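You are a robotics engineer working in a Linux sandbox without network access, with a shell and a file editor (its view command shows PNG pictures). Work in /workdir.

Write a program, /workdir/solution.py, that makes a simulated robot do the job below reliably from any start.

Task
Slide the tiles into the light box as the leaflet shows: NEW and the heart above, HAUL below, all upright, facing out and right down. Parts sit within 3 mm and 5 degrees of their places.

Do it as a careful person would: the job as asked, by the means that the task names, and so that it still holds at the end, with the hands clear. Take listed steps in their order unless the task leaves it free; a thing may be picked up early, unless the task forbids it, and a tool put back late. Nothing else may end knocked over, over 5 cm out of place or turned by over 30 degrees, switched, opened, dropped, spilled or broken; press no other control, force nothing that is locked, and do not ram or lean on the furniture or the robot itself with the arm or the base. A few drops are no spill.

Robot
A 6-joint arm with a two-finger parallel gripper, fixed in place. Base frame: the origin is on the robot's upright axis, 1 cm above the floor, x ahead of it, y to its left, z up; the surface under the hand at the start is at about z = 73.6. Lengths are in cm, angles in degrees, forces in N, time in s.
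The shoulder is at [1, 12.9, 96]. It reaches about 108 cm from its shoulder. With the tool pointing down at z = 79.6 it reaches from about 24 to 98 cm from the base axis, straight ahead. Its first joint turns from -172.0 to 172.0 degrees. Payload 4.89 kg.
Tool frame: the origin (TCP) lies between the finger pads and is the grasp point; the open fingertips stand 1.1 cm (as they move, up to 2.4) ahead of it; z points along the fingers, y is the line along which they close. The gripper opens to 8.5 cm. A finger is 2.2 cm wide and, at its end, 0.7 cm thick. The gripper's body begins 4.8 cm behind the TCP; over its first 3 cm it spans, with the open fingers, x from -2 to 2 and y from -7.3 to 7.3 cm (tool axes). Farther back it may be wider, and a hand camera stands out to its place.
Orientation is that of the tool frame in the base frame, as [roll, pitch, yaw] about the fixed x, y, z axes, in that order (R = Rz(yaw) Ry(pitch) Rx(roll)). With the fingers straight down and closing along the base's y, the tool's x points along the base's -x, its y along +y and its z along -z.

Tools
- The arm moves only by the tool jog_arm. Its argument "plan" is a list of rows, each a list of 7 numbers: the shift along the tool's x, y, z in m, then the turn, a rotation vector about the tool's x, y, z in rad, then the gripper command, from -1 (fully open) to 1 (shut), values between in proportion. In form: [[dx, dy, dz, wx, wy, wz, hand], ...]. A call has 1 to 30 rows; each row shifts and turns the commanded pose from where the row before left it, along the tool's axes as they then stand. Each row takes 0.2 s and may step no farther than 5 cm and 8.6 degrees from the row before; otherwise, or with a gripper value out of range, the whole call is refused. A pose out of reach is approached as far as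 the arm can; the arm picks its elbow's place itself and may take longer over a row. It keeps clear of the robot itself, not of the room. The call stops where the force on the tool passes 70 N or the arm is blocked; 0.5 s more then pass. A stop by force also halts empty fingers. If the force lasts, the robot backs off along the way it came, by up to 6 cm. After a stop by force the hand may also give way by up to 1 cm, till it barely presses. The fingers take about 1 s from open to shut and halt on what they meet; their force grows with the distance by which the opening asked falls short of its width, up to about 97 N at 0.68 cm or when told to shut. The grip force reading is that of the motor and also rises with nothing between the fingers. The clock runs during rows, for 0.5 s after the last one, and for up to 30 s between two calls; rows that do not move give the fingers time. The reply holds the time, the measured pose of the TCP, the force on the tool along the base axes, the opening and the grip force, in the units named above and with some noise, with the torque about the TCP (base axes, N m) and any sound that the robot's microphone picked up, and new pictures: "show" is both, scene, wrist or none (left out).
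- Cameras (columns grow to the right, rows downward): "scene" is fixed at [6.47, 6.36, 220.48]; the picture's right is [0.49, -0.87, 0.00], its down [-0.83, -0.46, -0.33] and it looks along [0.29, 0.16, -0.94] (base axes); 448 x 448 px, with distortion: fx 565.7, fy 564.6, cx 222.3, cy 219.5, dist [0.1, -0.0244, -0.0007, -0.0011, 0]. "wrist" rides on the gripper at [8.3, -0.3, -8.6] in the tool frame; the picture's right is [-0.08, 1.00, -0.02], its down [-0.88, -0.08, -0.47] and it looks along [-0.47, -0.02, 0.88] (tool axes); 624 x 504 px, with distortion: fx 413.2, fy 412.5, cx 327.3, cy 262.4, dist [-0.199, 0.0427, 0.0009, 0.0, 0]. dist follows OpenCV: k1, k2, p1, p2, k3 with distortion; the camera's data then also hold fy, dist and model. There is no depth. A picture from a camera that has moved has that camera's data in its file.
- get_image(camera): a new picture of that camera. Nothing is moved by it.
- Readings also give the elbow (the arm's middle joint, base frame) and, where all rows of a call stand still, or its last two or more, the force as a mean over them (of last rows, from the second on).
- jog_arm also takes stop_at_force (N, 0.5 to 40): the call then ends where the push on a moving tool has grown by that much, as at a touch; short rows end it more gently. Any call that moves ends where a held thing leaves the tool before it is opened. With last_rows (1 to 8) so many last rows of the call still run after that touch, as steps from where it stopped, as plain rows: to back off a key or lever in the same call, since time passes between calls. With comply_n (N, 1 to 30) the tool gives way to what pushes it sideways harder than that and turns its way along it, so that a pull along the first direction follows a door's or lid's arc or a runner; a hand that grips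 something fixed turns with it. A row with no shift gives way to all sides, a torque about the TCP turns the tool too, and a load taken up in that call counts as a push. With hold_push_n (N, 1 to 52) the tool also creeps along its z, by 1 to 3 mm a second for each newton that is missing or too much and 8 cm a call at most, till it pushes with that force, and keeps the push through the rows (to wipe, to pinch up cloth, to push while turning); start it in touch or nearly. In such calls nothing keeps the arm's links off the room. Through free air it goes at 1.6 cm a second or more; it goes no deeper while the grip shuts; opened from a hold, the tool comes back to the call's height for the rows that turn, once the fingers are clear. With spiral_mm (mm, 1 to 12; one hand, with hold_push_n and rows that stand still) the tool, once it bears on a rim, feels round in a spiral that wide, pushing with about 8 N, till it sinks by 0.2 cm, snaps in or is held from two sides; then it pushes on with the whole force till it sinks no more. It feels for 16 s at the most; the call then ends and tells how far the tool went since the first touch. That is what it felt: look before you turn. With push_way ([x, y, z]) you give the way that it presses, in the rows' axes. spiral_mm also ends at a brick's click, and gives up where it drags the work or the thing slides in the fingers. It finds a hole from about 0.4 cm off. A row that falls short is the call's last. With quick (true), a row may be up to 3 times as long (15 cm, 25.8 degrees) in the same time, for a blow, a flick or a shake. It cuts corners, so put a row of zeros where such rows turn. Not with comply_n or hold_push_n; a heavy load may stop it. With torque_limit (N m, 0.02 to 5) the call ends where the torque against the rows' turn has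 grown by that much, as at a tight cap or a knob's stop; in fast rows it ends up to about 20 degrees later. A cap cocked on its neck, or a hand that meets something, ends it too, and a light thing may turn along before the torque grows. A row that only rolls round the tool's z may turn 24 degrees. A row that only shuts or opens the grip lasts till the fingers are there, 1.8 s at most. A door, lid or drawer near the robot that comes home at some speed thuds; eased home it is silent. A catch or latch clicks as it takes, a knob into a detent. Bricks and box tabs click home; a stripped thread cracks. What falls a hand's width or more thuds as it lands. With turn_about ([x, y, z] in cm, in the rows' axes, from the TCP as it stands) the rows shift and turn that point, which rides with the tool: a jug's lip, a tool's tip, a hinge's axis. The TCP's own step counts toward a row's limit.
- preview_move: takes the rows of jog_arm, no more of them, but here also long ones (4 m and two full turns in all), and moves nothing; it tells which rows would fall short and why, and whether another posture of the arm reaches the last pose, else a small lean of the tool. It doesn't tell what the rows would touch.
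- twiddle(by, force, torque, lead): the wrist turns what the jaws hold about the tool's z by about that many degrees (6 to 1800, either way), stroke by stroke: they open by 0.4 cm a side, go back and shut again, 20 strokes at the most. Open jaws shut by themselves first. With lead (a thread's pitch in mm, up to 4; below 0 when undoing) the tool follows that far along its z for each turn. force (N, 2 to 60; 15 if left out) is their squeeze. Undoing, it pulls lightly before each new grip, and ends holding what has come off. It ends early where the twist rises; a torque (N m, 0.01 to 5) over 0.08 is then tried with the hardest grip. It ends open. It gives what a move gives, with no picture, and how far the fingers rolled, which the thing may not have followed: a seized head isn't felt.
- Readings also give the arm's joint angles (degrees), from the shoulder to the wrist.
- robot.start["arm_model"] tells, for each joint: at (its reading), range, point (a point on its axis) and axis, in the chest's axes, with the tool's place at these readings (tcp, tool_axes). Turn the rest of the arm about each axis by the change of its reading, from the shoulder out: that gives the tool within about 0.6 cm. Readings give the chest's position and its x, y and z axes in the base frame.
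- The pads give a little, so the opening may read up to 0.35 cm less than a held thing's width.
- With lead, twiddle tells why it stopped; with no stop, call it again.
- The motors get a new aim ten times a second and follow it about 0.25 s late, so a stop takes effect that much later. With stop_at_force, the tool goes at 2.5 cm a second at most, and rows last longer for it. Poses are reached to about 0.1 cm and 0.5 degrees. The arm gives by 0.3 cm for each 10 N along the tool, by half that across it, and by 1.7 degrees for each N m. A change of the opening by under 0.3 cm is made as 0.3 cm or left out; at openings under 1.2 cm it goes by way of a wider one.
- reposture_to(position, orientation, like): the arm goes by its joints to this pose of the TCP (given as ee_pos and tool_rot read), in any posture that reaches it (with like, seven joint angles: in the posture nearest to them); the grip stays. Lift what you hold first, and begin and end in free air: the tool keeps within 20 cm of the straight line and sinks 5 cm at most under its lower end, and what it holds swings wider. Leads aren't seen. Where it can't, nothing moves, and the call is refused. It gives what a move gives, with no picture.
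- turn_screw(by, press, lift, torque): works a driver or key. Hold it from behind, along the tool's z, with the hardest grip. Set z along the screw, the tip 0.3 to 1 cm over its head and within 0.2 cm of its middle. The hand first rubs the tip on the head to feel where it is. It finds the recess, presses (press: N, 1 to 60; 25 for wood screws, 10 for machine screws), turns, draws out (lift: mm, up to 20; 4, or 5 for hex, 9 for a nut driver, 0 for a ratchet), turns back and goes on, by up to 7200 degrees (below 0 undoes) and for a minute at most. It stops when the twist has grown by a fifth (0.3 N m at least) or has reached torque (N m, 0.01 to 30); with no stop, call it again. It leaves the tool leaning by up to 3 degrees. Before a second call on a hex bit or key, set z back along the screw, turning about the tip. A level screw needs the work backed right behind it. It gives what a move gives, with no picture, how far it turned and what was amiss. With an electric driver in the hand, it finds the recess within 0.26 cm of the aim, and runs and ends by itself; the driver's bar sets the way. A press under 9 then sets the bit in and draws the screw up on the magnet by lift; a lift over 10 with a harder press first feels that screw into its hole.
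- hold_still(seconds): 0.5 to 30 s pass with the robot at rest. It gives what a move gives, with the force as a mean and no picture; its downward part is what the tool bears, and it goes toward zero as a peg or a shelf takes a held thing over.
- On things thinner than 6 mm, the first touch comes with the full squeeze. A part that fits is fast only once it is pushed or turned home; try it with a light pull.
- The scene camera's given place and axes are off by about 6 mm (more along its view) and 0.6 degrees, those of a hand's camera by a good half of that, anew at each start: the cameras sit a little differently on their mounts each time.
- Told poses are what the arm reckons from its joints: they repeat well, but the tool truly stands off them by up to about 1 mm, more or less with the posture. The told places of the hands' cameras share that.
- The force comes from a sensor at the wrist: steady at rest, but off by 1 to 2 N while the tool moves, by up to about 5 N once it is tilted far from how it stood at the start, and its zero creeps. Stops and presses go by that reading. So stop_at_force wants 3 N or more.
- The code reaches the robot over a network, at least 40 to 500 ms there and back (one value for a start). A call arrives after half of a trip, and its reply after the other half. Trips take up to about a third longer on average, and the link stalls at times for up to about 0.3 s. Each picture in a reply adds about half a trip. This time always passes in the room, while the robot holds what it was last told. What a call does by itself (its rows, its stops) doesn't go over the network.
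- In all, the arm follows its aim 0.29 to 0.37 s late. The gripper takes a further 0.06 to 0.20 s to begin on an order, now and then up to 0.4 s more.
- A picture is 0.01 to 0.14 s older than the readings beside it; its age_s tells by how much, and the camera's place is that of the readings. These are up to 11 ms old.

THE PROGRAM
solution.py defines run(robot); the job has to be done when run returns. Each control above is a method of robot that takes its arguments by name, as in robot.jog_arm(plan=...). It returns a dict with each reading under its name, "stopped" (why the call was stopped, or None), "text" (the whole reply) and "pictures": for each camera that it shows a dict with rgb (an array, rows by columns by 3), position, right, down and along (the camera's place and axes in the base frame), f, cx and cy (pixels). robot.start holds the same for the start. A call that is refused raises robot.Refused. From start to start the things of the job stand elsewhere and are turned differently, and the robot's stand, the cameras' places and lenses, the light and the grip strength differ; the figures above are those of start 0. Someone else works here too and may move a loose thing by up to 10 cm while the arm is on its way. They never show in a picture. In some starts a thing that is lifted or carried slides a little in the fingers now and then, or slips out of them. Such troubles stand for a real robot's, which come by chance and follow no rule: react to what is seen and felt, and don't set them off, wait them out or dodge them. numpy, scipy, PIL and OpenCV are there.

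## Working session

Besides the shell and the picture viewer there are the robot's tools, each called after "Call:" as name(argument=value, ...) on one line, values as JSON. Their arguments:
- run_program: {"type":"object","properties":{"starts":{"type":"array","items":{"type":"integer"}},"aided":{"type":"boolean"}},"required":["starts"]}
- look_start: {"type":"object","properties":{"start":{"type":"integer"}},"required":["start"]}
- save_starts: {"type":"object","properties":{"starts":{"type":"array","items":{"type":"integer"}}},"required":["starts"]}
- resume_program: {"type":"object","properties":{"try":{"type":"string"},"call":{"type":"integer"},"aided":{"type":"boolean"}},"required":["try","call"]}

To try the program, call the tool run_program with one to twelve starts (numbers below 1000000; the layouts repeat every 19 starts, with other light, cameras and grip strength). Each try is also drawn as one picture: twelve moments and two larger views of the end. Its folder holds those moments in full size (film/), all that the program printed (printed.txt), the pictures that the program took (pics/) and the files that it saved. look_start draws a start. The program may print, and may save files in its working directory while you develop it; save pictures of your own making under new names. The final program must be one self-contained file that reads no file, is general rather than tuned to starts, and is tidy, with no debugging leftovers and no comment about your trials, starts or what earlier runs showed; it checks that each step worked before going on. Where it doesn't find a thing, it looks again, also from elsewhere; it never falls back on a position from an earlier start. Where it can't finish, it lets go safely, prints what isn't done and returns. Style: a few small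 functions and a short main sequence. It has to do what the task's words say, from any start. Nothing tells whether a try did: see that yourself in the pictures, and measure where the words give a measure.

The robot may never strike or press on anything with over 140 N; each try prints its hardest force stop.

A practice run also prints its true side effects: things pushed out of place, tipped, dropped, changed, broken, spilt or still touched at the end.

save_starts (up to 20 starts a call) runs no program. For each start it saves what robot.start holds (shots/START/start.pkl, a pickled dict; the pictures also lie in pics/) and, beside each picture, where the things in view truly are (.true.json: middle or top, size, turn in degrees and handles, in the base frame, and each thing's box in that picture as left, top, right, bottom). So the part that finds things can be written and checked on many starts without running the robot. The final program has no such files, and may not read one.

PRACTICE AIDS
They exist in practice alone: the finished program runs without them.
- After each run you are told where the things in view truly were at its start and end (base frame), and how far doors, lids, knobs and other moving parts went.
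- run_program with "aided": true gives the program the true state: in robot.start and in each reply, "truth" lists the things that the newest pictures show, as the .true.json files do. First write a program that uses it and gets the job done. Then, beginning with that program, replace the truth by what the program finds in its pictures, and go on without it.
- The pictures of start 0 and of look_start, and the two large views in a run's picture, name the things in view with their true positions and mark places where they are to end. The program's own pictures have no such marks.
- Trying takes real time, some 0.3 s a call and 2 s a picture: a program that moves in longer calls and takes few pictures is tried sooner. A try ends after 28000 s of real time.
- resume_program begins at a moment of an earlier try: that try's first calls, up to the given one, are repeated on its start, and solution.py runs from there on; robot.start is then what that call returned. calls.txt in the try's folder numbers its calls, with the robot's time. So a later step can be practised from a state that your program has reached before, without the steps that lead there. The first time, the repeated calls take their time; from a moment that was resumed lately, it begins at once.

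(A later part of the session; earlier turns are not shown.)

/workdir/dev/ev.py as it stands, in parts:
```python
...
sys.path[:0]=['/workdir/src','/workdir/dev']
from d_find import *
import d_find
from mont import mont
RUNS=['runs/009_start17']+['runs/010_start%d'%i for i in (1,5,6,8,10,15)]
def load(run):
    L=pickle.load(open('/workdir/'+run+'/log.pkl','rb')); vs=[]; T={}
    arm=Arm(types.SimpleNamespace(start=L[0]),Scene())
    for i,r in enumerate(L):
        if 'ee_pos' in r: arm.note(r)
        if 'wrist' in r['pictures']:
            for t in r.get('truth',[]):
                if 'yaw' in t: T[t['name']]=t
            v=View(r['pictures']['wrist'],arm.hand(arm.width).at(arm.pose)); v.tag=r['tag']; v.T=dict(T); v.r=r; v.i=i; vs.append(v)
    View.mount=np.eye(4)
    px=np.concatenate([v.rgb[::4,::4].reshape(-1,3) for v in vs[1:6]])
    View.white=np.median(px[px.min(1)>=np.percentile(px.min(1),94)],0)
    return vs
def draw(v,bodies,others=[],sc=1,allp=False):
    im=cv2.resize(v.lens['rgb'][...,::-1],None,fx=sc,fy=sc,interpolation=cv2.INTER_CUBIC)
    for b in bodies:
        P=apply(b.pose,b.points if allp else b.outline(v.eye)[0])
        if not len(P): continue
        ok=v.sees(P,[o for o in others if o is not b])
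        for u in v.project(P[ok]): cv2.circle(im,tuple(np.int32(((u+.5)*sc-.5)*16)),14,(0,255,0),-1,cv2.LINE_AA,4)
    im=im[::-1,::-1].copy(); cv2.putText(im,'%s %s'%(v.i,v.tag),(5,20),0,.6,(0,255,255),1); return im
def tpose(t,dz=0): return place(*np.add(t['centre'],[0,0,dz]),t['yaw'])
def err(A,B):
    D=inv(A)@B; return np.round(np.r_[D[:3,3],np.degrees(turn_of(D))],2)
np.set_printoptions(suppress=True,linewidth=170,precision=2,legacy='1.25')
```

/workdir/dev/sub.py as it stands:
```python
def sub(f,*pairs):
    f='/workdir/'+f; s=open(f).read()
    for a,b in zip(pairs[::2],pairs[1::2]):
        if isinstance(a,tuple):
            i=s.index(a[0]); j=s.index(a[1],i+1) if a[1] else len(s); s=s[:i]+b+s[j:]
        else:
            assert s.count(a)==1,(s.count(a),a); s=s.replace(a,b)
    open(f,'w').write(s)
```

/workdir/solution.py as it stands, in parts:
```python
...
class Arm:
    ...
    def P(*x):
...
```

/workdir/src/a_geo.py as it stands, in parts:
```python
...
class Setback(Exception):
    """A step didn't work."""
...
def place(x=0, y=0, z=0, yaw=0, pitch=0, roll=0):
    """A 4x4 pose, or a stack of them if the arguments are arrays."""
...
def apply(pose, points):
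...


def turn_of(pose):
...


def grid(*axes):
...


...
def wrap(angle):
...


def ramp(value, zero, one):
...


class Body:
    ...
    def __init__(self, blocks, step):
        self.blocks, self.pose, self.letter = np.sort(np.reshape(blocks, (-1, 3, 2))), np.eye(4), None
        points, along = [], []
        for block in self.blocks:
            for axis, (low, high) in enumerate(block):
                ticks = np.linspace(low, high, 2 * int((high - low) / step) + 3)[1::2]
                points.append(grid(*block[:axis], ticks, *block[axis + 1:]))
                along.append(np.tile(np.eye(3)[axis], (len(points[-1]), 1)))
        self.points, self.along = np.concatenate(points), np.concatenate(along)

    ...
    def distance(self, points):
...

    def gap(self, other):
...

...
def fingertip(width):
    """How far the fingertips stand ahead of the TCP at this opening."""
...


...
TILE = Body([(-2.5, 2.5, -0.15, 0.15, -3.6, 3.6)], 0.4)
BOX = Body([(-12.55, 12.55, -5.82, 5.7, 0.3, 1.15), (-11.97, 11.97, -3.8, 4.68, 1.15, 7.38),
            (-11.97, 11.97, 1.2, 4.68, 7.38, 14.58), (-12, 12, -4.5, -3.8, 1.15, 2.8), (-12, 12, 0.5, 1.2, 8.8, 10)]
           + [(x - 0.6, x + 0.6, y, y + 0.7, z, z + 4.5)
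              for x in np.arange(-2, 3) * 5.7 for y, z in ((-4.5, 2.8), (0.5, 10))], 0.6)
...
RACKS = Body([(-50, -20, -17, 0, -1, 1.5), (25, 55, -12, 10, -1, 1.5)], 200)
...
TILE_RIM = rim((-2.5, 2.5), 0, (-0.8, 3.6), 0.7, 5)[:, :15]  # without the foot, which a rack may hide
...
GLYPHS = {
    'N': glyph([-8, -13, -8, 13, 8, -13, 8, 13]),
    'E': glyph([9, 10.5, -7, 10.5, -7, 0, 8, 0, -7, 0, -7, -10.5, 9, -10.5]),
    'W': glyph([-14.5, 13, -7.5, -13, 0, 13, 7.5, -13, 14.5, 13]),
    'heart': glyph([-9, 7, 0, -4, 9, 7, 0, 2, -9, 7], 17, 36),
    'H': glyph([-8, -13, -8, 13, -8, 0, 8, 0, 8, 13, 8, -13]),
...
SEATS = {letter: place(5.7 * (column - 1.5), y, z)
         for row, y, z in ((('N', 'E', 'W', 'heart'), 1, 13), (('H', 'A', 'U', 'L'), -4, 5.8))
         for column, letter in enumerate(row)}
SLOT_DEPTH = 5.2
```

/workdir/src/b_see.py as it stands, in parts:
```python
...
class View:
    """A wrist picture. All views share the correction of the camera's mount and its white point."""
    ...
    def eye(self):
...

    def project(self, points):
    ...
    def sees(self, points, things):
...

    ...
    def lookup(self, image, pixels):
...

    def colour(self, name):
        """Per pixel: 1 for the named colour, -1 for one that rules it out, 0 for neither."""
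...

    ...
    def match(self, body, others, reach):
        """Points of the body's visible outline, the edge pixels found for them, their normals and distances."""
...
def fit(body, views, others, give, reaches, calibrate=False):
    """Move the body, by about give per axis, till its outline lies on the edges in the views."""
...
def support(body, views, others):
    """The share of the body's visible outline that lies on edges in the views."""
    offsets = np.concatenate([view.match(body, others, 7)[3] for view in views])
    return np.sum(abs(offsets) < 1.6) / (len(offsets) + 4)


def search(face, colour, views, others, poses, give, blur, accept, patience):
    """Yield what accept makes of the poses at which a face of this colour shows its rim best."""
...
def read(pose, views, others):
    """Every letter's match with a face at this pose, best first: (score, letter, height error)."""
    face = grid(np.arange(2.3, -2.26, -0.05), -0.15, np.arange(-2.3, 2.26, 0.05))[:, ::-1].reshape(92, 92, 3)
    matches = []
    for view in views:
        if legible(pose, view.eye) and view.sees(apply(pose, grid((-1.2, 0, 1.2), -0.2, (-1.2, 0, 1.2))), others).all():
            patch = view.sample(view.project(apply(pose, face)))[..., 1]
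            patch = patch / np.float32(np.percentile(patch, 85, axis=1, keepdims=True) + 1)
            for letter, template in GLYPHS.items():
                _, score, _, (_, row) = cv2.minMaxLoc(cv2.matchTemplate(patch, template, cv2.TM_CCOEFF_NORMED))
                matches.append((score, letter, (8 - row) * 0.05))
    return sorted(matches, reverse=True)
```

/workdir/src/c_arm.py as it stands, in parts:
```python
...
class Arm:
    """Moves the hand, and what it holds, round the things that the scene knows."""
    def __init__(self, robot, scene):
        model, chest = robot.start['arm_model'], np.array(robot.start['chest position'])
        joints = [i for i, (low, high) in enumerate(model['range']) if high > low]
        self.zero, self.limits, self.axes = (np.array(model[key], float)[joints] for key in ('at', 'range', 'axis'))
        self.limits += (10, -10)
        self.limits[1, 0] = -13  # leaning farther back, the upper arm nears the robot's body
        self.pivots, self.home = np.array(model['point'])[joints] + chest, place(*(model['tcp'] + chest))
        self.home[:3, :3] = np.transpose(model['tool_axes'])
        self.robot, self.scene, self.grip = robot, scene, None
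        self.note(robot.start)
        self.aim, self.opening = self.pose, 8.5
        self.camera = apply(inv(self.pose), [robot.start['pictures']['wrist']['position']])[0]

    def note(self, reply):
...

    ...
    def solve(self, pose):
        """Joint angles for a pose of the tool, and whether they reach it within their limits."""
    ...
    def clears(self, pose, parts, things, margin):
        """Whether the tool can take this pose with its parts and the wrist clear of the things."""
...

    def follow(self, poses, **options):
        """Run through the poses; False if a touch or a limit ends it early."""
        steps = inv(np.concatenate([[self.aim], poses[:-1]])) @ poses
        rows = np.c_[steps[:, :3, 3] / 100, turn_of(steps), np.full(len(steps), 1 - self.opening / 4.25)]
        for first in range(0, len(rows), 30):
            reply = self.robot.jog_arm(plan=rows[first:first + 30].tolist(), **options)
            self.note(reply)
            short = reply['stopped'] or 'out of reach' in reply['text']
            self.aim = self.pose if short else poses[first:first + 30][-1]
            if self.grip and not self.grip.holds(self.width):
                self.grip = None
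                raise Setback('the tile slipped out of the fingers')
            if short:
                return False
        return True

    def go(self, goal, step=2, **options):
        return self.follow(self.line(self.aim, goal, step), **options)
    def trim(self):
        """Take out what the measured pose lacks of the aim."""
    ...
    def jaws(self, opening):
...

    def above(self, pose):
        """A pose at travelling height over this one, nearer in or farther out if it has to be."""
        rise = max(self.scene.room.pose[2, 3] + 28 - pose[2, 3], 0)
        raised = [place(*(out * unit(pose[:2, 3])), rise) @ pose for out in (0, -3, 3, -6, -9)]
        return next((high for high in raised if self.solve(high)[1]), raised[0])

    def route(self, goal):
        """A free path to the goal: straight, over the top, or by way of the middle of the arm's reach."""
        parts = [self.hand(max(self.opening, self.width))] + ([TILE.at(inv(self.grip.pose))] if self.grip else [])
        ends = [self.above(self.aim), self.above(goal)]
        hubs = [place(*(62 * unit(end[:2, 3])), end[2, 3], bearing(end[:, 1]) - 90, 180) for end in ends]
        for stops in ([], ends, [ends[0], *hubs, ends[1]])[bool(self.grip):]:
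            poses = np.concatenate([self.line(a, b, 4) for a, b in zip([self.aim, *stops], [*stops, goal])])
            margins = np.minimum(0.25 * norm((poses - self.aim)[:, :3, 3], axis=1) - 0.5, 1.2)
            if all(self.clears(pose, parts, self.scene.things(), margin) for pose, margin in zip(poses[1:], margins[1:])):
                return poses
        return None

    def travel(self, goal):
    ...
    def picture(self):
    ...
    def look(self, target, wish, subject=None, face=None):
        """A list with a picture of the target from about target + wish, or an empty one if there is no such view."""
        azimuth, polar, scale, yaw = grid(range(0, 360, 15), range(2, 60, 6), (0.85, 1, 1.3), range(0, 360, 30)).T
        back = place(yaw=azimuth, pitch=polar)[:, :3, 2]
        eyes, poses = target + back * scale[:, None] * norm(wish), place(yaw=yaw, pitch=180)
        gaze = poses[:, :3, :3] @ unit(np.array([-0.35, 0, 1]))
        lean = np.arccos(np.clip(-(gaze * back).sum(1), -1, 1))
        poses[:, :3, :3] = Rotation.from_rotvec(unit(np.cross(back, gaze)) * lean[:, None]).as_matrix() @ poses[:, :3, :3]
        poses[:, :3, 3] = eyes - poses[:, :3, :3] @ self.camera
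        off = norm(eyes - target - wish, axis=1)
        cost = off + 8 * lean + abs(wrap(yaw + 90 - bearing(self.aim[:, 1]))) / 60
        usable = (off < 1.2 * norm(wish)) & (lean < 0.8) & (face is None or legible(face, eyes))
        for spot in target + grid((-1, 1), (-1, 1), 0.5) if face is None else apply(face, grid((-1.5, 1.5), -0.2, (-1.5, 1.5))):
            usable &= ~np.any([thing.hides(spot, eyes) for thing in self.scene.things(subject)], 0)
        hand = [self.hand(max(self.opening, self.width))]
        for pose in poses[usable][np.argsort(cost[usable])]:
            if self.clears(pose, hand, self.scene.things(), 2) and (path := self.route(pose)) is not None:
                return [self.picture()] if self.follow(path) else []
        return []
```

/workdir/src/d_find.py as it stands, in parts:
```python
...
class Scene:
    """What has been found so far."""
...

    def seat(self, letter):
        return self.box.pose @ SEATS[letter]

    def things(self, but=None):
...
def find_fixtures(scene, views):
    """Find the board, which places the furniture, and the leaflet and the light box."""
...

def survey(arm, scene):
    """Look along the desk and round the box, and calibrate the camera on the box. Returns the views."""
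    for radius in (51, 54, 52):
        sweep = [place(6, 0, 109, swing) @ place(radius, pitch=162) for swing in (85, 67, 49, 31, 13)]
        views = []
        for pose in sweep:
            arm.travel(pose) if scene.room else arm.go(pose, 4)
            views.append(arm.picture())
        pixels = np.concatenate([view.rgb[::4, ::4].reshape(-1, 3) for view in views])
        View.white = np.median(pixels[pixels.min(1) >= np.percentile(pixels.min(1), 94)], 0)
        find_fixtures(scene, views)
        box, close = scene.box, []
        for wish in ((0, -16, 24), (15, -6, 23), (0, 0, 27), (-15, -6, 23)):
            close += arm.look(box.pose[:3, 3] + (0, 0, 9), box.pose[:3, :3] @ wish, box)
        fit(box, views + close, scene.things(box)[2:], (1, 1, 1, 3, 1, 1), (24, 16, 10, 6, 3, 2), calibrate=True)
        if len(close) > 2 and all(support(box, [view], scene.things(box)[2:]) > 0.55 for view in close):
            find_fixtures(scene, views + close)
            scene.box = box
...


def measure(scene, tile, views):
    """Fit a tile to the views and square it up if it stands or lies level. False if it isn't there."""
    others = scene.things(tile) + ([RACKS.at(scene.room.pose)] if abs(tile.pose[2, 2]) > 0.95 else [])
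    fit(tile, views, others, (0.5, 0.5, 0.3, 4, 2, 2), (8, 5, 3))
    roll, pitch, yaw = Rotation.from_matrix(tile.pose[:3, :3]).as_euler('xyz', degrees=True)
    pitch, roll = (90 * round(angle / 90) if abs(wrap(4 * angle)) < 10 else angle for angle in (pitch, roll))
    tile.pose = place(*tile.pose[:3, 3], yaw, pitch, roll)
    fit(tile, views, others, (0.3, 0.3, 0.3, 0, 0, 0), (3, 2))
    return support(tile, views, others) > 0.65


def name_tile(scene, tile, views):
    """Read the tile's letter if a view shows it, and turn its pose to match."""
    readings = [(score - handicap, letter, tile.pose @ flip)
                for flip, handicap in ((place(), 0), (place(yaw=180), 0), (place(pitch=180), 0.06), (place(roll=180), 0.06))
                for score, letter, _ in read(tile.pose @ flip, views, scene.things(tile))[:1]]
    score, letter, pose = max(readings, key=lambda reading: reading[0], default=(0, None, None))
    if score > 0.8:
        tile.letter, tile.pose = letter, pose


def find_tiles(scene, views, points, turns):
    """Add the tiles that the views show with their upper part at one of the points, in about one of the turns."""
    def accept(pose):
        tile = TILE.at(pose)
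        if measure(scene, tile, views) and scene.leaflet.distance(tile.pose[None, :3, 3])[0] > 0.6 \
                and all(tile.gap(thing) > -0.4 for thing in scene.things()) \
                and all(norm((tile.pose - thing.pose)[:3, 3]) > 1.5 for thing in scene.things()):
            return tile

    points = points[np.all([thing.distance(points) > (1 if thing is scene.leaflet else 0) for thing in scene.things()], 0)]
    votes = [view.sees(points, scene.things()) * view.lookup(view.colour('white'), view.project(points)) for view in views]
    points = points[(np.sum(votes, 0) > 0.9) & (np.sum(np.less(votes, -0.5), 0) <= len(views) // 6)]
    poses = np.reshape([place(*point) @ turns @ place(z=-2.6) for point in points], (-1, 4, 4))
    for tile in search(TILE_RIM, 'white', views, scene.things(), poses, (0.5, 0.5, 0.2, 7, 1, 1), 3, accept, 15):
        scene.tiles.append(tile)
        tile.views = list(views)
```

```bash
cd /workdir && ls -la runs/010_start5 runs/*.png 2>/dev/null | head -30; ls runs/010_start5/film | head -40; tail -c 1500 runs/010_start5/printed.txt; head -5 runs/010_start5/calls.txt; python3 - <<'EOF'
import pickle
L=pickle.load(open('runs/010_start5/log.pkl','rb'))
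print({k:v for k,v in L[30].items() if k not in('pictures','truth')})
print([t for t in L[-1]['truth'] if 'tile' in t['name']][:2])
import glob
for f in glob.glob('runs/0*/log.pkl'):
    for r in pickle.load(open(f,'rb')):
        if isinstance(r,dict) and r.get('stopped') and 'push' not in r['stopped']: print(f,r.get('tag'),r['t'],r['stopped'][:200], 'out of reach' in r['text'])
EOF
```

```text
runs/010_start5:
total 80324
drwxr-xr-x  4 agent agent     4096 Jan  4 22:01 .
drwxr-xr-x 15 agent agent     4096 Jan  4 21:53 ..
-rw-r--r--  1 agent agent     3069 Jan  1  1970 calls.txt
drwxr-xr-x  2 agent agent     4096 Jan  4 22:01 film
-rw-r--r--  1 agent agent  1228116 Jan  1  1970 film.png
-rw-r--r--  1 agent agent 80954700 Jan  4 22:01 log.pkl
drwxr-xr-x  2 agent agent    12288 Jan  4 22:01 pics
-rw-r--r--  1 agent agent    17974 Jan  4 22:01 printed.txt
-rw-r--r--  1 agent agent     9579 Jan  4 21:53 solution.py
00_0s.png
01_25s.png
02_46s.png
03_74s.png
04_98s.png
05_123s.png
06_147s.png
07_187s.png
08_237s.png
09_297s.png
10_353s.png
11_410s.png
   0.02] [ 0.2 -0.1 -0.1] [0.0, -0.6, 0.0] 2.29  
378.5 down [20.9 63.8 83.2] [-0.05 -0.13  0.06] [ 0.3 -0.1 -0.1] [-0.2, -0.1, -0.1] 2.29  
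      held [0.06 0.15 4.56] 0 138.0 [20.9, 63.8, 78.7]
380.5 jaws grasp 0.3 [0.0, -0.1, -0.1] 
382.6 lift [20.9 63.8 86.2] [-0.04 -0.09  0.01] [ 0.3 -0.1 -0.1] [-0.4, -0.4, -0.7] 0.3  
384.6 lift [20.9 63.8 92.2] [-0.05 -0.06 -0.01] [ 0.3 -0.1 -0.1] [0.0, -0.2, -0.9] 0.3  
      held [0.01 0.1  4.49] 0 138.0 [20.9, 63.8, 87.7]
386.4 up [ 20.9  63.8 102.1] [-0.05 -0.05  0.04] [ 0.3 -0.1 -0.1] [-0.1, -0.4, -0.5] 0.3  
392.6 above [ 52.4  33.9 102.1] [-0.02 -0.06  0.07] [-0.2 -0.1  0.2] [0.0, -0.2, -0.2] 0.3  
      held [ 0.15 -0.07  4.57] 0 -37.0 [52.5, 33.8, 97.6]
394.0 above [ 52.4  33.9 102.1] [-0.03 -0.05  0.07] [-0.2 -0.1  0.2] [-0.2, 0.0, -0.2] 0.3  
396.4 mouth [52.4 33.9 91.5] [-0.06 -0.1   0.  ] [-0.2 -0.1  0.2] [0.2, -0.2, -0.3] 0.3  
      held [ 0.22 -0.05  4.5 ] 0 -37.0 [52.5, 33.7, 87.0]
399.6 enter [52.4 33.9 89.6] [-0.05 -0.05  0.15] [ 0.1 -0.3  0.1] [-0.8, 1.9, 1.2] 0.3  
401.6 slide [52.4 33.9 88.2] [-0.1  -0.07  0.09] [ 0.1 -0.3  0.1] [-0.8, 2.7, 0.8] 0.3  
      held [ 0.22 -0.06  4.59] 0 -37.0 [52.5, 33.8, 83.7]
403.0 jaws release 1.18 [0.0, -0.2, 0.1] 
405.6 leave [ 52.4  33.9 102.1] [-0.05 -0.06  0.08] [-0.3  0.1  0.1] [-0.5, -0.3, -0.4] 1.18  
      MOVED letter l tile [52.5, 33.8, 83.7] -37.0 -> [52.5, 33.9, 80.9] -37.0 0
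409.5 final [ 43.8  36.9 104. ] [-0.06 -0.14  0.13] [ 0.1  0.  -0. ] [1.1, 1.0, -1.3] 8.51  
1 3.5 s jog_arm
2 5.6 s jog_arm
3 7.6 s jog_arm
4 9.7 s jog_arm
5 11.7 s jog_arm
{'stopped': None, 'text': "t: 84.7\nee_pos: [96.67, 15.98, 83.15]\ntool_rot: [-179.9, -20.0, -44.9]\nwrist_force: [-0.2, 1.2, 0.3]\nmean force: [0.01, 0.99, 0.22]\nft_torque: [-0.21, -0.02, -0.05]\ngripper_width: 2.33\nfinger_force: 0.0\njoint angles: [5.6, 65.8, 0.0, 38.6, 117.6, 105.2, -131.3]\nelbow: [44.48, 4.51, 113.42]\njoints allow a turn about the tool's z of: [300.0, -40.0]\nchest position: [-0.0, 0.0, 95.99]\nchest axes: [[1.0, 0.0, 0.0], [0.0, 1.0, 0.0], [0.0, 0.0, 1.0]]", 't': 84.7, 'ee_pos': [96.67, 15.98, 83.15], 'tool_rot': [-179.9, -20.0, -44.9], 'wrist_force': [-0.2, 1.2, 0.3], 'mean force': [0.01, 0.99, 0.22], 'ft_torque': [-0.21, -0.02, -0.05], 'gripper_width': 2.33, 'finger_force': 0.0, 'joint angles': [5.6, 65.8, 0.0, 38.6, 117.6, 105.2, -131.3], 'elbow': [44.48, 4.51, 113.42], "joints allow a turn about the tool's z of": [300.0, -40.0], 'chest position': [-0.0, 0.0, 95.99], 'chest axes': [[1.0, 0.0, 0.0], [0.0, 1.0, 0.0], [0.0, 0.0, 1.0]], 'tag': 'down'}
[{'name': 'letter n tile', 'centre': [41.8, 48.3, 88.1], 'size': [5.0, 0.3, 7.2], 'yaw': -37.0, 'tilt': 0, 'foot_top_z': [84.5, 91.7]}, {'name': 'letter e tile', 'centre': [46.3, 44.8, 88.1], 'size': [5.0, 0.3, 7.2], 'yaw': -37.0, 'tilt': 0, 'foot_top_z': [84.5, 91.7]}]
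runs/010_start5/log.pkl setdown 102.2 stopped in row 10: the force on the tool changed by as much as was asked; the commanded pose now lies on the row's line, as far along as the tool got False
runs/010_start5/log.pkl enter 119.1 stopped in row 9: the force on the tool changed by as much as was asked; the commanded pose now lies on the row's line, as far along as the tool got False
runs/010_start5/log.pkl enter 280.6 stopped in row 10: the force on the tool changed by as much as was asked; the commanded pose now lies on the row's line, as far along as the tool got False
runs/010_start6/log.pkl arc 2.1 row 7 (row 7: the arm would meet the robot's body; short by 0.4 cm and 1.0 degrees) True
runs/010_start6/log.pkl arc 3.2 row 1 (row 1: the arm would meet the robot's body; short by 3.9 cm and 6.0 degrees) True
runs/010_start6/log.pkl enter 91.8 stopped in row 9: the force on the tool changed by as much as was asked; the commanded pose now lies on the row's line, as far along as the tool got False
runs/010_start6/log.pkl enter 200.9 stopped in row 10: the force on the tool changed by as much as was asked; the commanded pose now lies on the row's line, as far along as the tool got False
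runs/010_start6/log.pkl enter 204.4 stopped in row 7: the force on the tool changed by as much as was asked; the commanded pose now lies on the row's line, as far along as the tool got False
runs/010_start6/log.pkl enter 244.4 stopped in row 10: the force on the tool changed by as much as was asked; the commanded pose now lies on the row's line, as far along as the tool got False
runs/010_start6/log.pkl setdown 358.2 stopped in row 11: the force on the tool changed by as much as was asked; the commanded pose now lies on the row's line, as far along as the tool got False
runs/010_start10/log.pkl arc 3.2 row 12 (row 12: the arm would meet the robot's body; short by 2.2 cm and 3.0 degrees) True
runs/010_start10/log.pkl arc 4.5 row 1 (row 1: the arm would meet the robot's body; short by 3.4 cm and 4.0 degrees) True
runs/010_start10/log.pkl enter 135.6 stopped in row 9: the force on the tool changed by as much as was asked; the commanded pose now lies on the row's line, as far along as the tool got False
runs/010_start10/log.pkl setdown 399.9 stopped in row 10: the force on the tool changed by as much as was asked; the commanded pose now lies on the row's line, as far along as the tool got False
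runs/010_start10/log.pkl enter 422.4 stopped in row 9: the force on the tool changed by as much as was asked; the commanded pose now lies on the row's line, as far along as the tool got False
runs/010_start15/log.pkl lift 72.9 stopped in row 5: the held thing left the tool; the commanded pose is now the measured one False
runs/010_start15/log.pkl setdown 306.2 stopped in row 6: the force on the tool changed by as much as was asked; the commanded pose now lies on the row's line, as far along as the tool got False
runs/010_start15/log.pkl enter 322.2 stopped in row 9: the force on the tool changed by as much as was asked; the commanded pose now lies on the row's line, as far along as the tool got False
runs/010_start15/log.pkl enter 325.5 stopped in row 6: the force on the tool changed by as much as was asked; the commanded pose now lies on the row's line, as far along as the tool got False
runs/010_start15/log.pkl enter 328.7 stopped in row 6: the force on the tool changed by as much as was asked; the commanded pose now lies on the row's line, as far along as the tool got False
runs/010_start15/log.pkl enter 331.9 stopped in row 6: the force on the tool changed by as much as was asked; the commanded pose now lies on the row's line, as far along as the tool got False
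runs/010_start15/log.pkl enter 335.1 stopped in row 6: the force on the tool changed by as much as was asked; the commanded pose now lies on the row's line, as far along as the tool got False
runs/010_start15/log.pkl enter 372.7 stopped in row 11: the force on the tool changed by as much as was asked; the commanded pose now lies on the row's line, as far along as the tool got False
runs/010_start15/log.pkl enter 376.1 stopped in row 7: the force on the tool changed by as much as was asked; the commanded pose now lies on the row's line, as far along as the tool got False
runs/010_start15/log.pkl enter 379.7 stopped in row 8: the force on the tool changed by as much as was asked; the commanded pose now lies on the row's line, as far along as the tool got False
runs/010_start15/log.pkl enter 383.2 stopped in row 8: the force on the tool changed by as much as was asked; the commanded pose now lies on the row's line, as far along as the tool got False
runs/010_start15/log.pkl enter 386.6 stopped in row 7: the force on the tool changed by as much as was asked; the commanded pose now lies on the row's line, as far along as the tool got False
runs/009_start17/log.pkl enter 97.2 stopped in row 8: the force on the tool changed by as much as was asked; the commanded pose now lies on the row's line, as far along as the tool got False
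runs/009_start17/log.pkl over 225.9 row 22 (row 22: joint 3 at its end (1 is at the shoulder); short by 1.2 cm and 7.0 degrees) True
runs/009_start17/log.pkl hover letter h tile 226.9 row 1 (row 1: joint 3 at its end (1 is at the shoulder); short by 1.3 cm and 5.0 degrees) True
runs/009_start17/log.pkl near 228.1 row 1 (row 1: joint 3 at its end (1 is at the shoulder); short by 1.0 cm and 4.0 degrees) True
runs/009_start17/log.pkl down 229.8 row 3 (row 3: joint 3 at its end (1 is at the shoulder); short by 0.6 cm and 2.0 degrees) True
runs/010_start8/log.pkl lift 68.3 stopped in row 5: the held thing left the tool; the commanded pose is now the measured one False
runs/010_start8/log.pkl enter 220.2 stopped in row 6: the force on the tool changed by as much as was asked; the commanded pose now lies on the row's line, as far along as the tool got False
runs/010_start8/log.pkl enter 222.9 stopped in row 4: the force on the tool changed by as much as was asked; the commanded pose now lies on the row's line, as far along as the tool got False
runs/010_start1/log.pkl arc 3.0 row 12 (row 12: the arm would meet the robot's body; short by 0.4 cm and 0.0 degrees) True
runs/010_start1/log.pkl arc 4.0 row 1 (row 1: the arm would meet the robot's body; short by 3.5 cm and 3.0 degrees) True
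runs/010_start1/log.pkl lift 70.8 stopped in row 6: the held thing left the tool; the commanded pose is now the measured one False
runs/010_start1/log.pkl enter 219.3 stopped in row 8: the force on the tool changed by as much as was asked; the commanded pose now lies on the row's line, as far along as the tool got False
runs/010_start1/log.pkl enter 222.5 stopped in row 6: the force on the tool changed by as much as was asked; the commanded pose now lies on the row's line, as far along as the tool got False
runs/010_start1/log.pkl lift 280.1 stopped in row 5: the held thing left the tool; the commanded pose is now the measured one False
runs/005_start0/log.pkl None 51.9 stopped in row 3: the force on the tool changed by as much as was asked; the commanded pose now lies on the row's line, as far along as the tool got False
runs/005_start0/log.pkl None 75.7 stopped in row 3: the force on the tool changed by as much as was asked; the commanded pose now lies on the row's line, as far along as the tool got False
```

```bash
cd /workdir && python3 - <<'EOF'
import sys; sys.path.insert(0,'dev')
from sub import sub
sub('src/b_see.py',"/ (len(offsets) + 4)","/ (len(offsets) + 8)",
"matches.append((score, letter, (8 - row) * 0.05))","matches.append((score * ramp(patch.std(), 0.05, 0.1), letter, (8 - row) * 0.05))")
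sub('src/c_arm.py',
"self.robot, self.scene, self.grip = robot, scene, None","self.robot, self.scene, self.held = robot, scene, None",
("    def follow(","    def go("),'''    def follow(self, poses, **options):
        """Run through the poses; False if a touch or a limit ends it early."""
        steps = inv(np.concatenate([[self.aim], poses[:-1]])) @ poses
        rows = np.c_[steps[:, :3, 3] / 100, turn_of(steps), np.full(len(steps), 1 - self.opening / 4.25)].round(7)
        for first in range(0, len(rows), 30):
            reply = self.robot.jog_arm(plan=rows[first:first + 30].tolist(), **options)
            self.note(reply)
            short = reply['stopped'] or 'out of reach' in reply['text']
            self.aim = self.pose if short else poses[first:first + 30][-1]
            if self.held and (self.width < self.opening + 0.1 or 'left the tool' in reply['text']):
                self.let_go().pose[2, 3] = self.scene.room.pose[2, 3] + 3.6
                raise Setback('the tile is not in the fingers')
            if short:
                return False
        return True

''',
"    def above(self, pose):",'''    def let_go(self):
        """Open the jaws and draw them back. The tile is a loose one again."""
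        tile, self.held = self.held.at(self.pose @ self.held.pose), None
        self.scene.tiles.append(tile)
        self.jaws(self.width + 1.2)
        self.go(place(z=2) @ self.aim @ place(z=-6))
        return tile

    def above(self, pose):''',
"+ ([TILE.at(inv(self.grip.pose))] if self.grip else [])","+ ([self.held] if self.held else [])",
"[bool(self.grip):]","[bool(self.held):]",
"""        hand = [self.hand(max(self.opening, self.width))]
""","""        self.opening, hand = 8.5, [self.hand(8.5)]
""")
sub('src/a_geo.py',"self.blocks, self.pose, self.letter = np.sort(np.reshape(blocks, (-1, 3, 2))), np.eye(4), None","self.blocks, self.pose = np.sort(np.reshape(blocks, (-1, 3, 2))), np.eye(4)\n        self.letter, self.views = None, []")
sub('src/d_find.py',("def survey(",None),'''def measure(scene, tile, views):
    """Fit a tile to the views and square it up if it stands or lies level. False unless two views show it."""
    others = scene.things(tile) + ([RACKS.at(scene.room.pose)] if abs(tile.pose[2, 2]) > 0.95 else [])
    trial = tile.at(tile.pose)
    fit(trial, views, others, (0.5, 0.5, 0.3, 4, 2, 2), (8, 5, 3))
    roll, pitch, yaw = Rotation.from_matrix(trial.pose[:3, :3]).as_euler('xyz', degrees=True)
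    pitch, roll = (90 * round(angle / 90) if abs(wrap(4 * angle)) < 10 else angle for angle in (pitch, roll))
    trial.pose = place(*trial.pose[:3, 3], yaw, pitch, roll)
    fit(trial, views, others, (0.3, 0.3, 0.3, 0, 0, 0), (3, 2))
    if support(trial, views, others) < 0.65 or sum(support(trial, [view], others) > 0.6 for view in views) < 2:
        return False
    tile.pose = trial.pose
    return True


def name_tile(scene, tile, views):
    """Read the tile's letter if these views or its earlier ones show it, and turn its pose to match."""
    tile.views = tile.views + views
    readings = [(score - handicap, letter, tile.pose @ flip)
                for flip, handicap in ((place(), 0), (place(yaw=180), 0), (place(pitch=180), 0.06), (place(roll=180), 0.06))
                for score, letter, _ in read(tile.pose @ flip, tile.views, scene.things(tile))[:1]]
    score, letter, pose = max(readings, key=lambda reading: reading[0], default=(0, None, None))
    if score > 0.8:
        tile.letter, tile.pose = letter, pose


def find_tiles(scene, views, points, turns):
    """Add the tiles that the views show with their upper part at one of the points, in about one of the turns."""
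    def accept(pose):
        tile = TILE.at(pose)
        if measure(scene, tile, views) and scene.leaflet.distance(tile.pose[None, :3, 3])[0] > 0.6 \\
                and all(tile.gap(thing) > -0.4 and thing.distance(tile.pose[None, :3, 3])[0] > 0 for thing in scene.things()) \\
                and all(norm((tile.pose - thing.pose)[:3, 3]) > 1.5 for thing in scene.things()):
            return tile

    foot = np.r_[points.mean(0)[:2], scene.room.pose[2, 3]]
    points = points[np.all([thing.distance(points) > (1 if thing is scene.leaflet else 0) for thing in scene.things()], 0)]
    votes = [view.sees(points, scene.things()) * view.lookup(view.colour('white'), view.project(points)) for view in views]
    points = points[(np.sum(votes, 0) > 1.5) & (np.sum(np.less(votes, -0.5), 0) <= len(views) // 6)]
    poses = np.reshape([place(*point) @ turns @ place(z=-2.6) for point in points], (-1, 4, 4))
    for tile in search(TILE_RIM, 'white', views, scene.things(), poses, (0.5, 0.5, 0.3, 7, 3, 3), 3, accept, 15):
        if tile.pose[2, 2] < 0.9 and tile.pose[:3, 2] @ (tile.pose[:3, 3] - foot) < 0:
            tile.pose = tile.pose @ place(pitch=180)  # a fallen tile's top points away from where it stood
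        name_tile(scene, tile, views)
        scene.tiles.append(tile)
        if scene.complete():
            break


def look_round(arm, scene, spot, subject=None):
    """Look at a spot from several sides: measure the tiles there, forget those that are gone, find new ones."""
    def look(*wishes):
        return [view for wish in wishes for view in arm.look(spot, scene.room.pose[:3, :3] @ wish, subject)]

    views = look((9, -13, 21), (-9, -13, 21))
    for tile in list(scene.tiles):
        marks = apply(tile.pose, TILE_RIM[2])
        if tile is subject or sum(view.sees(marks, scene.things(tile)).all() for view in views) > 1:
            name_tile(scene, tile, views) if measure(scene, tile, views) else scene.tiles.remove(tile)
    if subject not in scene.tiles:
        views += look((0, -20, 28), (0, -2, 32))
        ticks = np.arange(-14, 14.1, 0.8)
        points = grid(spot[0] + ticks, spot[1] + ticks, scene.room.pose[2, 3] + np.arange(-0.65, 8, 0.9))
        find_tiles(scene, views, points, place(0, 0, 0, *grid(range(0, 360, 15), 0, (0, 25, 50, 72, 90)).T))


def survey(arm, scene):
    """Look along the desk and round the box, calibrate the camera on the box and find the standing tiles."""
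    for radius in (51, 54, 52):
        arm.opening, views = 8.5, []
        for pose in place(6, 0, 109, (85, 67, 49, 31, 13)) @ place(radius, pitch=162):
            arm.travel(pose) if scene.room else arm.go(pose, 4)
            views.append(arm.picture())
        pixels = np.concatenate([view.rgb[::4, ::4].reshape(-1, 3) for view in views])
        View.white = np.median(pixels[pixels.min(1) >= np.percentile(pixels.min(1), 94)], 0)
        find_fixtures(scene, views)
        box, others = scene.box, scene.things(scene.box)[2:]
        close = [view for wish in ((0, -16, 24), (15, -6, 23), (0, 0, 27), (-15, -6, 23))
                 for view in arm.look(box.pose[:3, 3] + (0, 0, 9), box.pose[:3, :3] @ wish, box)]
        fit(box, views + close, others, (1, 1, 1, 3, 1, 1), (24, 16, 10, 6, 3, 2), calibrate=True)
        if len(close) > 2 and all(support(box, [view], others) > 0.55 for view in close):
            break
        View.mount = np.eye(4)
    else:
        raise Setback('the light box could not be measured')
    find_fixtures(scene, views + close)
    scene.box, scene.tiles, board = box, [], scene.room.pose
    views += close + [view for spot in apply(board, grid((44, 30, -35), -3, 4))
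                      for view in arm.look(spot, board[:3, :3] @ (0, -20, 28))]
    points = apply(board, grid(np.arange(-58, 58, 0.7), np.arange(-40, 17, 0.7), 6.2))
    find_tiles(scene, views, points, place(yaw=np.arange(0, 180, 15)))
''',
"    def seat(self, letter):",'''    def complete(self):
        return len(self.tiles) + len(self.seated) >= len(GLYPHS)

    def seat(self, letter):''')
open('src/e_job.py','w').write('''from d_find import *


# ---------------------------------------------------------------- the job

def choose(arm, scene, letter):
    """The tile with this letter, reading unread tiles from their other side; else an unread one that is no spare."""
    def letters():
        return [tile.letter for tile in scene.tiles]

    for tile in scene.tiles:
        for face in (tile.pose, tile.pose @ place(yaw=180)):
            if tile.letter or letter in letters():
                break
            if all(score > 0.4 for score, _, _ in read(face, tile.views, scene.things(tile))[:1]):
                views = arm.look(face[:3, 3], (0, 0, 17) - 14 * face[:3, 1], tile, face)
                for other in scene.tiles:
                    name_tile(scene, other, views)
    spares_known = set(GLYPHS) <= {*SEATS, *letters()}
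    unread = [tile for tile in scene.tiles if not tile.letter and (spares_known or tile.pose[2, 2] < 0.9)]
    unread.sort(key=lambda tile: tile.pose[2, 2])
    return next(iter([tile for tile in scene.tiles if tile.letter == letter] + unread), None)


def locate(arm, scene, letter):
    """The tile to take for this letter, freshly measured. Searches the desk from the hand outward if need be."""
    spots = list(apply(scene.room.pose, grid(range(-45, 46, 18), (-5, -28), 2)))
    for _ in range(len(spots)):
        tile = choose(arm, scene, letter)
        spots.sort(key=lambda spot: norm(spot - arm.aim[:3, 3]))
        look_round(arm, scene, tile.pose[:3, 3] if tile else spots.pop(0), tile)
        if tile in scene.tiles and tile.letter in (letter, None):
            return tile
    raise Setback('the tile is not in sight')


def grips():
    """Ways to hold a tile, best first: (width, pose of the tool in the tile's frame). The first two suit the slots."""
    for lean in (0, 20, -20, 30, -30, 38, -38, 45, -45):
        for yaw in (0, 180):
            yield 0.3, place(lean / 60, 0, 1.6, 0, lean) @ place(0, 0, fingertip(0.3), yaw, 180)
    for lean in (45, -45, 55, -55, 90, -90, 70, -70, 110, -110, 135, -135):
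        corner = 1.1 * np.cos(np.radians(lean)) * np.sign(lean * (90 - abs(lean))) - 0.4 * np.sign(lean)
        for height, yaw in grid((1.8, 0, -1.8), (0, 180)):
            yield 5, place(0, -corner, height, 0, 0, lean) @ place(0, 0, fingertip(5), yaw + 90, 180)


def rests(arm, scene, grip, rolls):
    """Yield the tool poses that leave a tile so held on a free part of the desk, standing (roll 0) or lying."""
    width, tool = grip
    for x, roll, yaw in grid((20, 34, -25, 6), rolls, (0, 180, 30, 210, 330, 150, 60, 240, 300, 120, 90, 270)):
        rest = scene.room.pose @ place(x, -27, (0.15 if roll else 3.6) - 0.9, yaw, 0, roll)
        if all(TILE.at(rest).gap(thing) > 5 for thing in scene.things()[1:]) \\
                and all(arm.clears(rest @ tool @ place(z=-back), [arm.hand(width + 1.4)], scene.things(), 0) for back in (0, 7)):
            yield rest @ tool


def plan(arm, scene, tile):
    """A grip on the tile that leads to its slot or, failing that, lets it be stood or laid on the desk."""
    def usable(grip):
        grasp, hand = tile.pose @ grip[1], [arm.hand(grip[0] + 1.8)]
        return grasp[2, 2] < -0.55 and all(arm.clears(pose, hand, scene.things(tile), 0)
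                                           for pose in (grasp, grasp @ place(z=-7), place(z=3) @ grasp))

    ways = list(grips())
    if tile.letter:
        for grip in sorted(ways[:2], key=lambda grip: abs(arm.solve(tile.pose @ grip[1])[0][5])):
            if usable(grip) and arm.solve(scene.seat(tile.letter) @ grip[1])[1]:
                return grip, True
    for rolls in (0, (90, -90)):
        for grip in filter(usable, ways):
            if next(rests(arm, scene, grip, rolls), None) is not None:
                return grip, False
    raise Setback('the tile is out of reach')


def pick(arm, scene, tile, grip):
    width, tool = grip
    arm.jaws(width + 1.8)
    arm.travel(tile.pose @ tool @ place(z=-7))
    view = arm.picture()
    if not measure(scene, tile, tile.views[-2:] + [view]) or support(tile, [view], scene.things(tile)) < 0.3:
        raise Setback('the tile has moved')
    grasp = tile.pose @ tool
    arm.go(grasp @ place(z=-3.2))
    arm.trim()
    arm.go(grasp @ place(z=0.3), 0.3, stop_at_force=5)
    if norm((arm.aim - grasp)[:3, 3]) > 0.9:
        arm.go(grasp @ place(z=-7))
        raise Setback('the fingers met something')
    arm.go(arm.aim @ place(z=-0.3))
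    arm.jaws(max(width - 0.5, 0))
    scene.tiles.remove(tile)
    arm.held = tile.at(inv(arm.pose) @ tile.pose if width > 1 else inv(tool))
    arm.held.views = []
    arm.go(place(z=3) @ arm.aim, 1)


def put_down(arm, scene):
    grip = (round(arm.width, 1), inv(arm.held.pose))
    for rolls in (0, (90, -90)):
        for rest in rests(arm, scene, grip, rolls):
            if (path := arm.route(place(z=2.5) @ rest)) is not None and arm.follow(path):
                arm.go(place(z=-0.8) @ rest, 0.15, stop_at_force=4)
                return arm.let_go()
    raise Setback('there is no room to put the tile down')


def box_in_place(arm, scene):
    views, others, trial = [arm.picture()], scene.things(scene.box)[2:], BOX.at(scene.box.pose)
    fit(trial, views, others, (0.1, 0.1, 0.1, 0.3, 0, 0), (6, 3))
    return support(trial, views, others) > 0.5 and norm((trial.pose - scene.box.pose)[:3, 3]) < 0.4


def insert(arm, scene, letter):
    """Feel the held tile into its slot, lower it as far as the hand can go and let it slide home."""
    def at(depth, right=0, back=0):
        return scene.seat(letter) @ place(right, back, SLOT_DEPTH - depth) @ inv(arm.held.pose)

    arm.travel(arm.above(at(-3)))
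    if not box_in_place(arm, scene):
        return False
    arm.go(at(-2.2))
    for right, back in grid((0, 0.25, -0.25), (-0.08, -0.2, 0.04, -0.32)):
        arm.trim()
        if arm.go(at(1.3, right, back), 0.2, stop_at_force=9):
            arm.go(at(4.8 if SEATS[letter][2, 3] > 10 else 2.1, right, back + 0.08), 0.4, stop_at_force=9)
            if not box_in_place(arm, scene):
                break
            scene.tiles.remove(arm.let_go())
            arm.go(arm.above(arm.aim))
            return True
        arm.go(at(-2.2, right, back))
    arm.go(arm.above(arm.aim))
    return False


def is_seated(arm, scene, letter):
    """Whether the letter shows upright in its window, at the height of a tile that is right down."""
    seat = scene.seat(letter)
    for wish in ((0, -17, 16), (7, -16, 16)):
        readings = read(seat, arm.look(seat[:3, 3], seat[:3, :3] @ wish, None, seat), [])
        if any(score > 0.75 and shown == letter and abs(height) < 0.26 for score, shown, height in readings[:1]):
            return True
    return False


def fit_tile(arm, scene, letter):
    for _ in range(12):
        try:
            if arm.held:
                put_down(arm, scene)
                survey(arm, scene)
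            tile = locate(arm, scene, letter)
            grip, to_slot = plan(arm, scene, tile)
            pick(arm, scene, tile, grip)
            if not to_slot:
                put_down(arm, scene)
            elif insert(arm, scene, letter):
                scene.seated.append(letter)
                if is_seated(arm, scene, letter):
                    return
                scene.seated.remove(letter)
        except Setback as reason:
            print(f'{letter}: {reason}; trying again')
    raise Setback(f'{letter} could not be fitted')


def run(robot):
    scene = Scene()
    arm = Arm(robot, scene)
    try:
        survey(arm, scene)
        for letter in SEATS:
            fit_tile(arm, scene, letter)
    except (Setback, robot.Refused) as reason:
        print(f'Stopped: {reason}. Not done:', *[letter for letter in SEATS if letter not in scene.seated])
''')
open('dev/wrap.py','w').write('''

# ================================================================ dev wrapper
import pickle as _pk, inspect as _ins, time as _time, traceback as _tb
_LOG, _OUT, _S, _run = [], open('trace.txt', 'w'), {'t': 0}, run
np.set_printoptions(suppress=True, precision=2, linewidth=200)
def _p(*a):
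    print('%6.1f %4d' % (_S['t'], len(_LOG)), *a, file=_OUT, flush=True)
def _f(P):
    if P is None: return None
    sc = _S.get('scene')
    if sc is not None and sc.room is not None: P = inv(sc.room.pose) @ P
    return np.round(np.r_[P[:3, 3], Rotation.from_matrix(P[:3, :3]).as_euler('xyz', degrees=True)], 2)
class _Robot:
    def __init__(s, r): s.r, s.start, s.Refused = r, r.start, r.Refused; _LOG.append(dict(r.start, tag='start'))
    def __getattr__(s, name):
        def call(**kw):
            tag = '/'.join(f.function for f in _ins.stack(0)[1:][::-1] if f.filename == __file__ and f.function not in ('run', 'g', 'follow', '<listcomp>', 'fit_tile'))
            kw = _hook(s.r, tag, name, kw)
            r = getattr(s.r, name)(**kw); _S['t'] = r.get('t', _S['t'])
            q = dict(r, tag=tag, mount=View.mount, white=View.white); q['pictures'] = {k: dict(v, rgb=cv2.imencode('.png', v['rgb'])[1]) for k, v in r['pictures'].items()}
            sc = _S.get('scene')
            if r['pictures'] and sc.room: q['scene'] = dict(room=sc.room.pose, leaflet=sc.leaflet.pose, box=sc.box.pose, tiles=[(t.letter, t.pose) for t in sc.tiles], seated=list(sc.seated))
            if 'ee_pos' in r: _p('     ', tag, len(kw['plan']), r['ee_pos'], r['tool_rot'], r['wrist_force'], r['gripper_width'], (r['stopped'] or '')[:50], r.get('sound', ''), r.get('out of reach, approached as far as the arm can', ''))
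            else: _p('      PIC', tag)
            _LOG.append(q)
            return r
        return call
def _hook(robot, tag, name, kw): return kw
def _trace(name, fmt):
    f = globals()[name]
    def g(*a, **k):
        t0 = _time.process_time(); r = f(*a, **k); _p(name, fmt(r, *a), '[%.0fs]' % (_time.process_time() - t0)); return r
    globals()[name] = g
_tl = lambda sc: ' '.join('%s(%.1f,%.1f,%.1f)' % (t.letter, *_f(t.pose)[:3]) for t in sc.tiles)
_trace('measure', lambda r, sc, t, v: (r, t.letter, _f(t.pose), [round(float(support(t, [x], sc.things(t) + [RACKS.at(sc.room.pose)] * int(t.pose[2, 2] > .95))), 2) for x in v]))
_trace('survey', lambda r, a, sc: (_f(sc.box.pose), _f(sc.leaflet.pose), View.mount[:3, 3], _tl(sc)))
_trace('look_round', lambda r, a, sc, *_: _tl(sc))
_trace('choose', lambda r, a, sc, l: (l, r and r.letter))
_trace('plan', lambda r, a, sc, t: (t.letter, _f(t.pose), r[1], r[0][0], r[0][1][:3, 2], r[0][1][:3, 3]))
for _n in ('box_in_place', 'insert', 'is_seated'): _trace(_n, lambda r, *a: (r, a[2:]))
_read = read
def read(*a):
    r = _read(*a)
    if _ins.stack(0)[1].function == 'is_seated': _p('read', [(round(float(x[0]), 2), x[1], round(x[2], 2)) for x in r[:2]])
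    return r
_support = support
def support(*a):
    r = _support(*a)
    if _ins.currentframe().f_back.f_code.co_name == 'box_in_place': _p('boxsup', round(r, 2), (inv(_S['scene'].box.pose) @ a[0].pose)[:3, 3])
    return r
_init = Scene.__init__
def _i(s): _init(s); _S['scene'] = s
Scene.__init__ = _i
_sb = Setback.__init__
Setback.__init__ = lambda s, m: (_p('SETBACK', m), Exception.__init__(s, m))[1]
def run(robot):
    try: _run(_Robot(robot))
    except Exception: _p(_tb.format_exc()); print(_tb.format_exc()[-1200:])
    finally: _pk.dump(_LOG, open('log.pkl', 'wb')); print('t', _S['t'], 'calls', len(_LOG), 'cpu', round(_time.process_time()), _S['scene'].seated)
''')
open('dev/build.py','w').write('''import sys,glob,re
s='\\n'.join(re.sub(r'^from \\w+ import \\*\\n\\n','',open(f).read()) for f in sorted(glob.glob('/workdir/src/*.py')))
for extra in sys.argv[1:]: s+=open('/workdir/dev/%s.py'%extra).read()
open('/workdir/solution.py','w').write(s); print(s.count('\\n'),'lines')
''')
EOF
python3 dev/build.py wrap && cd /tmp && python3 -c "
import sys; sys.path.insert(0,'/workdir'); import solution as s
for w,g in list(s.grips())[:24:2]: print(w, g[:3,3], g[:3,2], g[:3,1])"; df -h /workdir | tail -1
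```

```text
845 lines
0.3 [0. 0. 4.] [ 0.  0. -1.] [0. 1. 0.]
0.3 [1.16 0.   3.86] [-0.34  0.   -0.94] [0. 1. 0.]
0.3 [-1.16  0.    3.86] [ 0.34  0.   -0.94] [0. 1. 0.]
0.3 [1.7  0.   3.68] [-0.5   0.   -0.87] [0. 1. 0.]
0.3 [-1.7   0.    3.68] [ 0.5   0.   -0.87] [0. 1. 0.]
0.3 [2.11 0.   3.49] [-0.62  0.   -0.79] [0. 1. 0.]
0.3 [-2.11  0.    3.49] [ 0.62  0.   -0.79] [0. 1. 0.]
0.3 [2.45 0.   3.3 ] [-0.71  0.   -0.71] [0. 1. 0.]
0.3 [-2.45  0.    3.3 ] [ 0.71  0.   -0.71] [0. 1. 0.]
5 [ 0.   -1.83  3.25] [ 0.    0.71 -0.71] [-1.  0.  0.]
5 [ 0.   -1.83  1.45] [ 0.    0.71 -0.71] [-1.  0.  0.]
5 [ 0.   -1.83 -0.35] [ 0.    0.71 -0.71] [-1.  0.  0.]
/dev/vda        252G  2.4G   79G   3% /
```

```bash
cd /workdir && python3 - <<'EOF'
import sys; sys.path.insert(0,'dev')
from sub import sub
sub('src/e_job.py',"corner = 1.1 * np.cos(np.radians(lean)) * np.sign(lean * (90 - abs(lean))) - 0.4 * np.sign(lean)","depth = np.sign(lean) * (0.4 - 1.1 * abs(np.cos(np.radians(lean))))","place(0, -corner, height","place(0, depth, height")
EOF
python3 dev/build.py wrap
```

```text
845 lines
```

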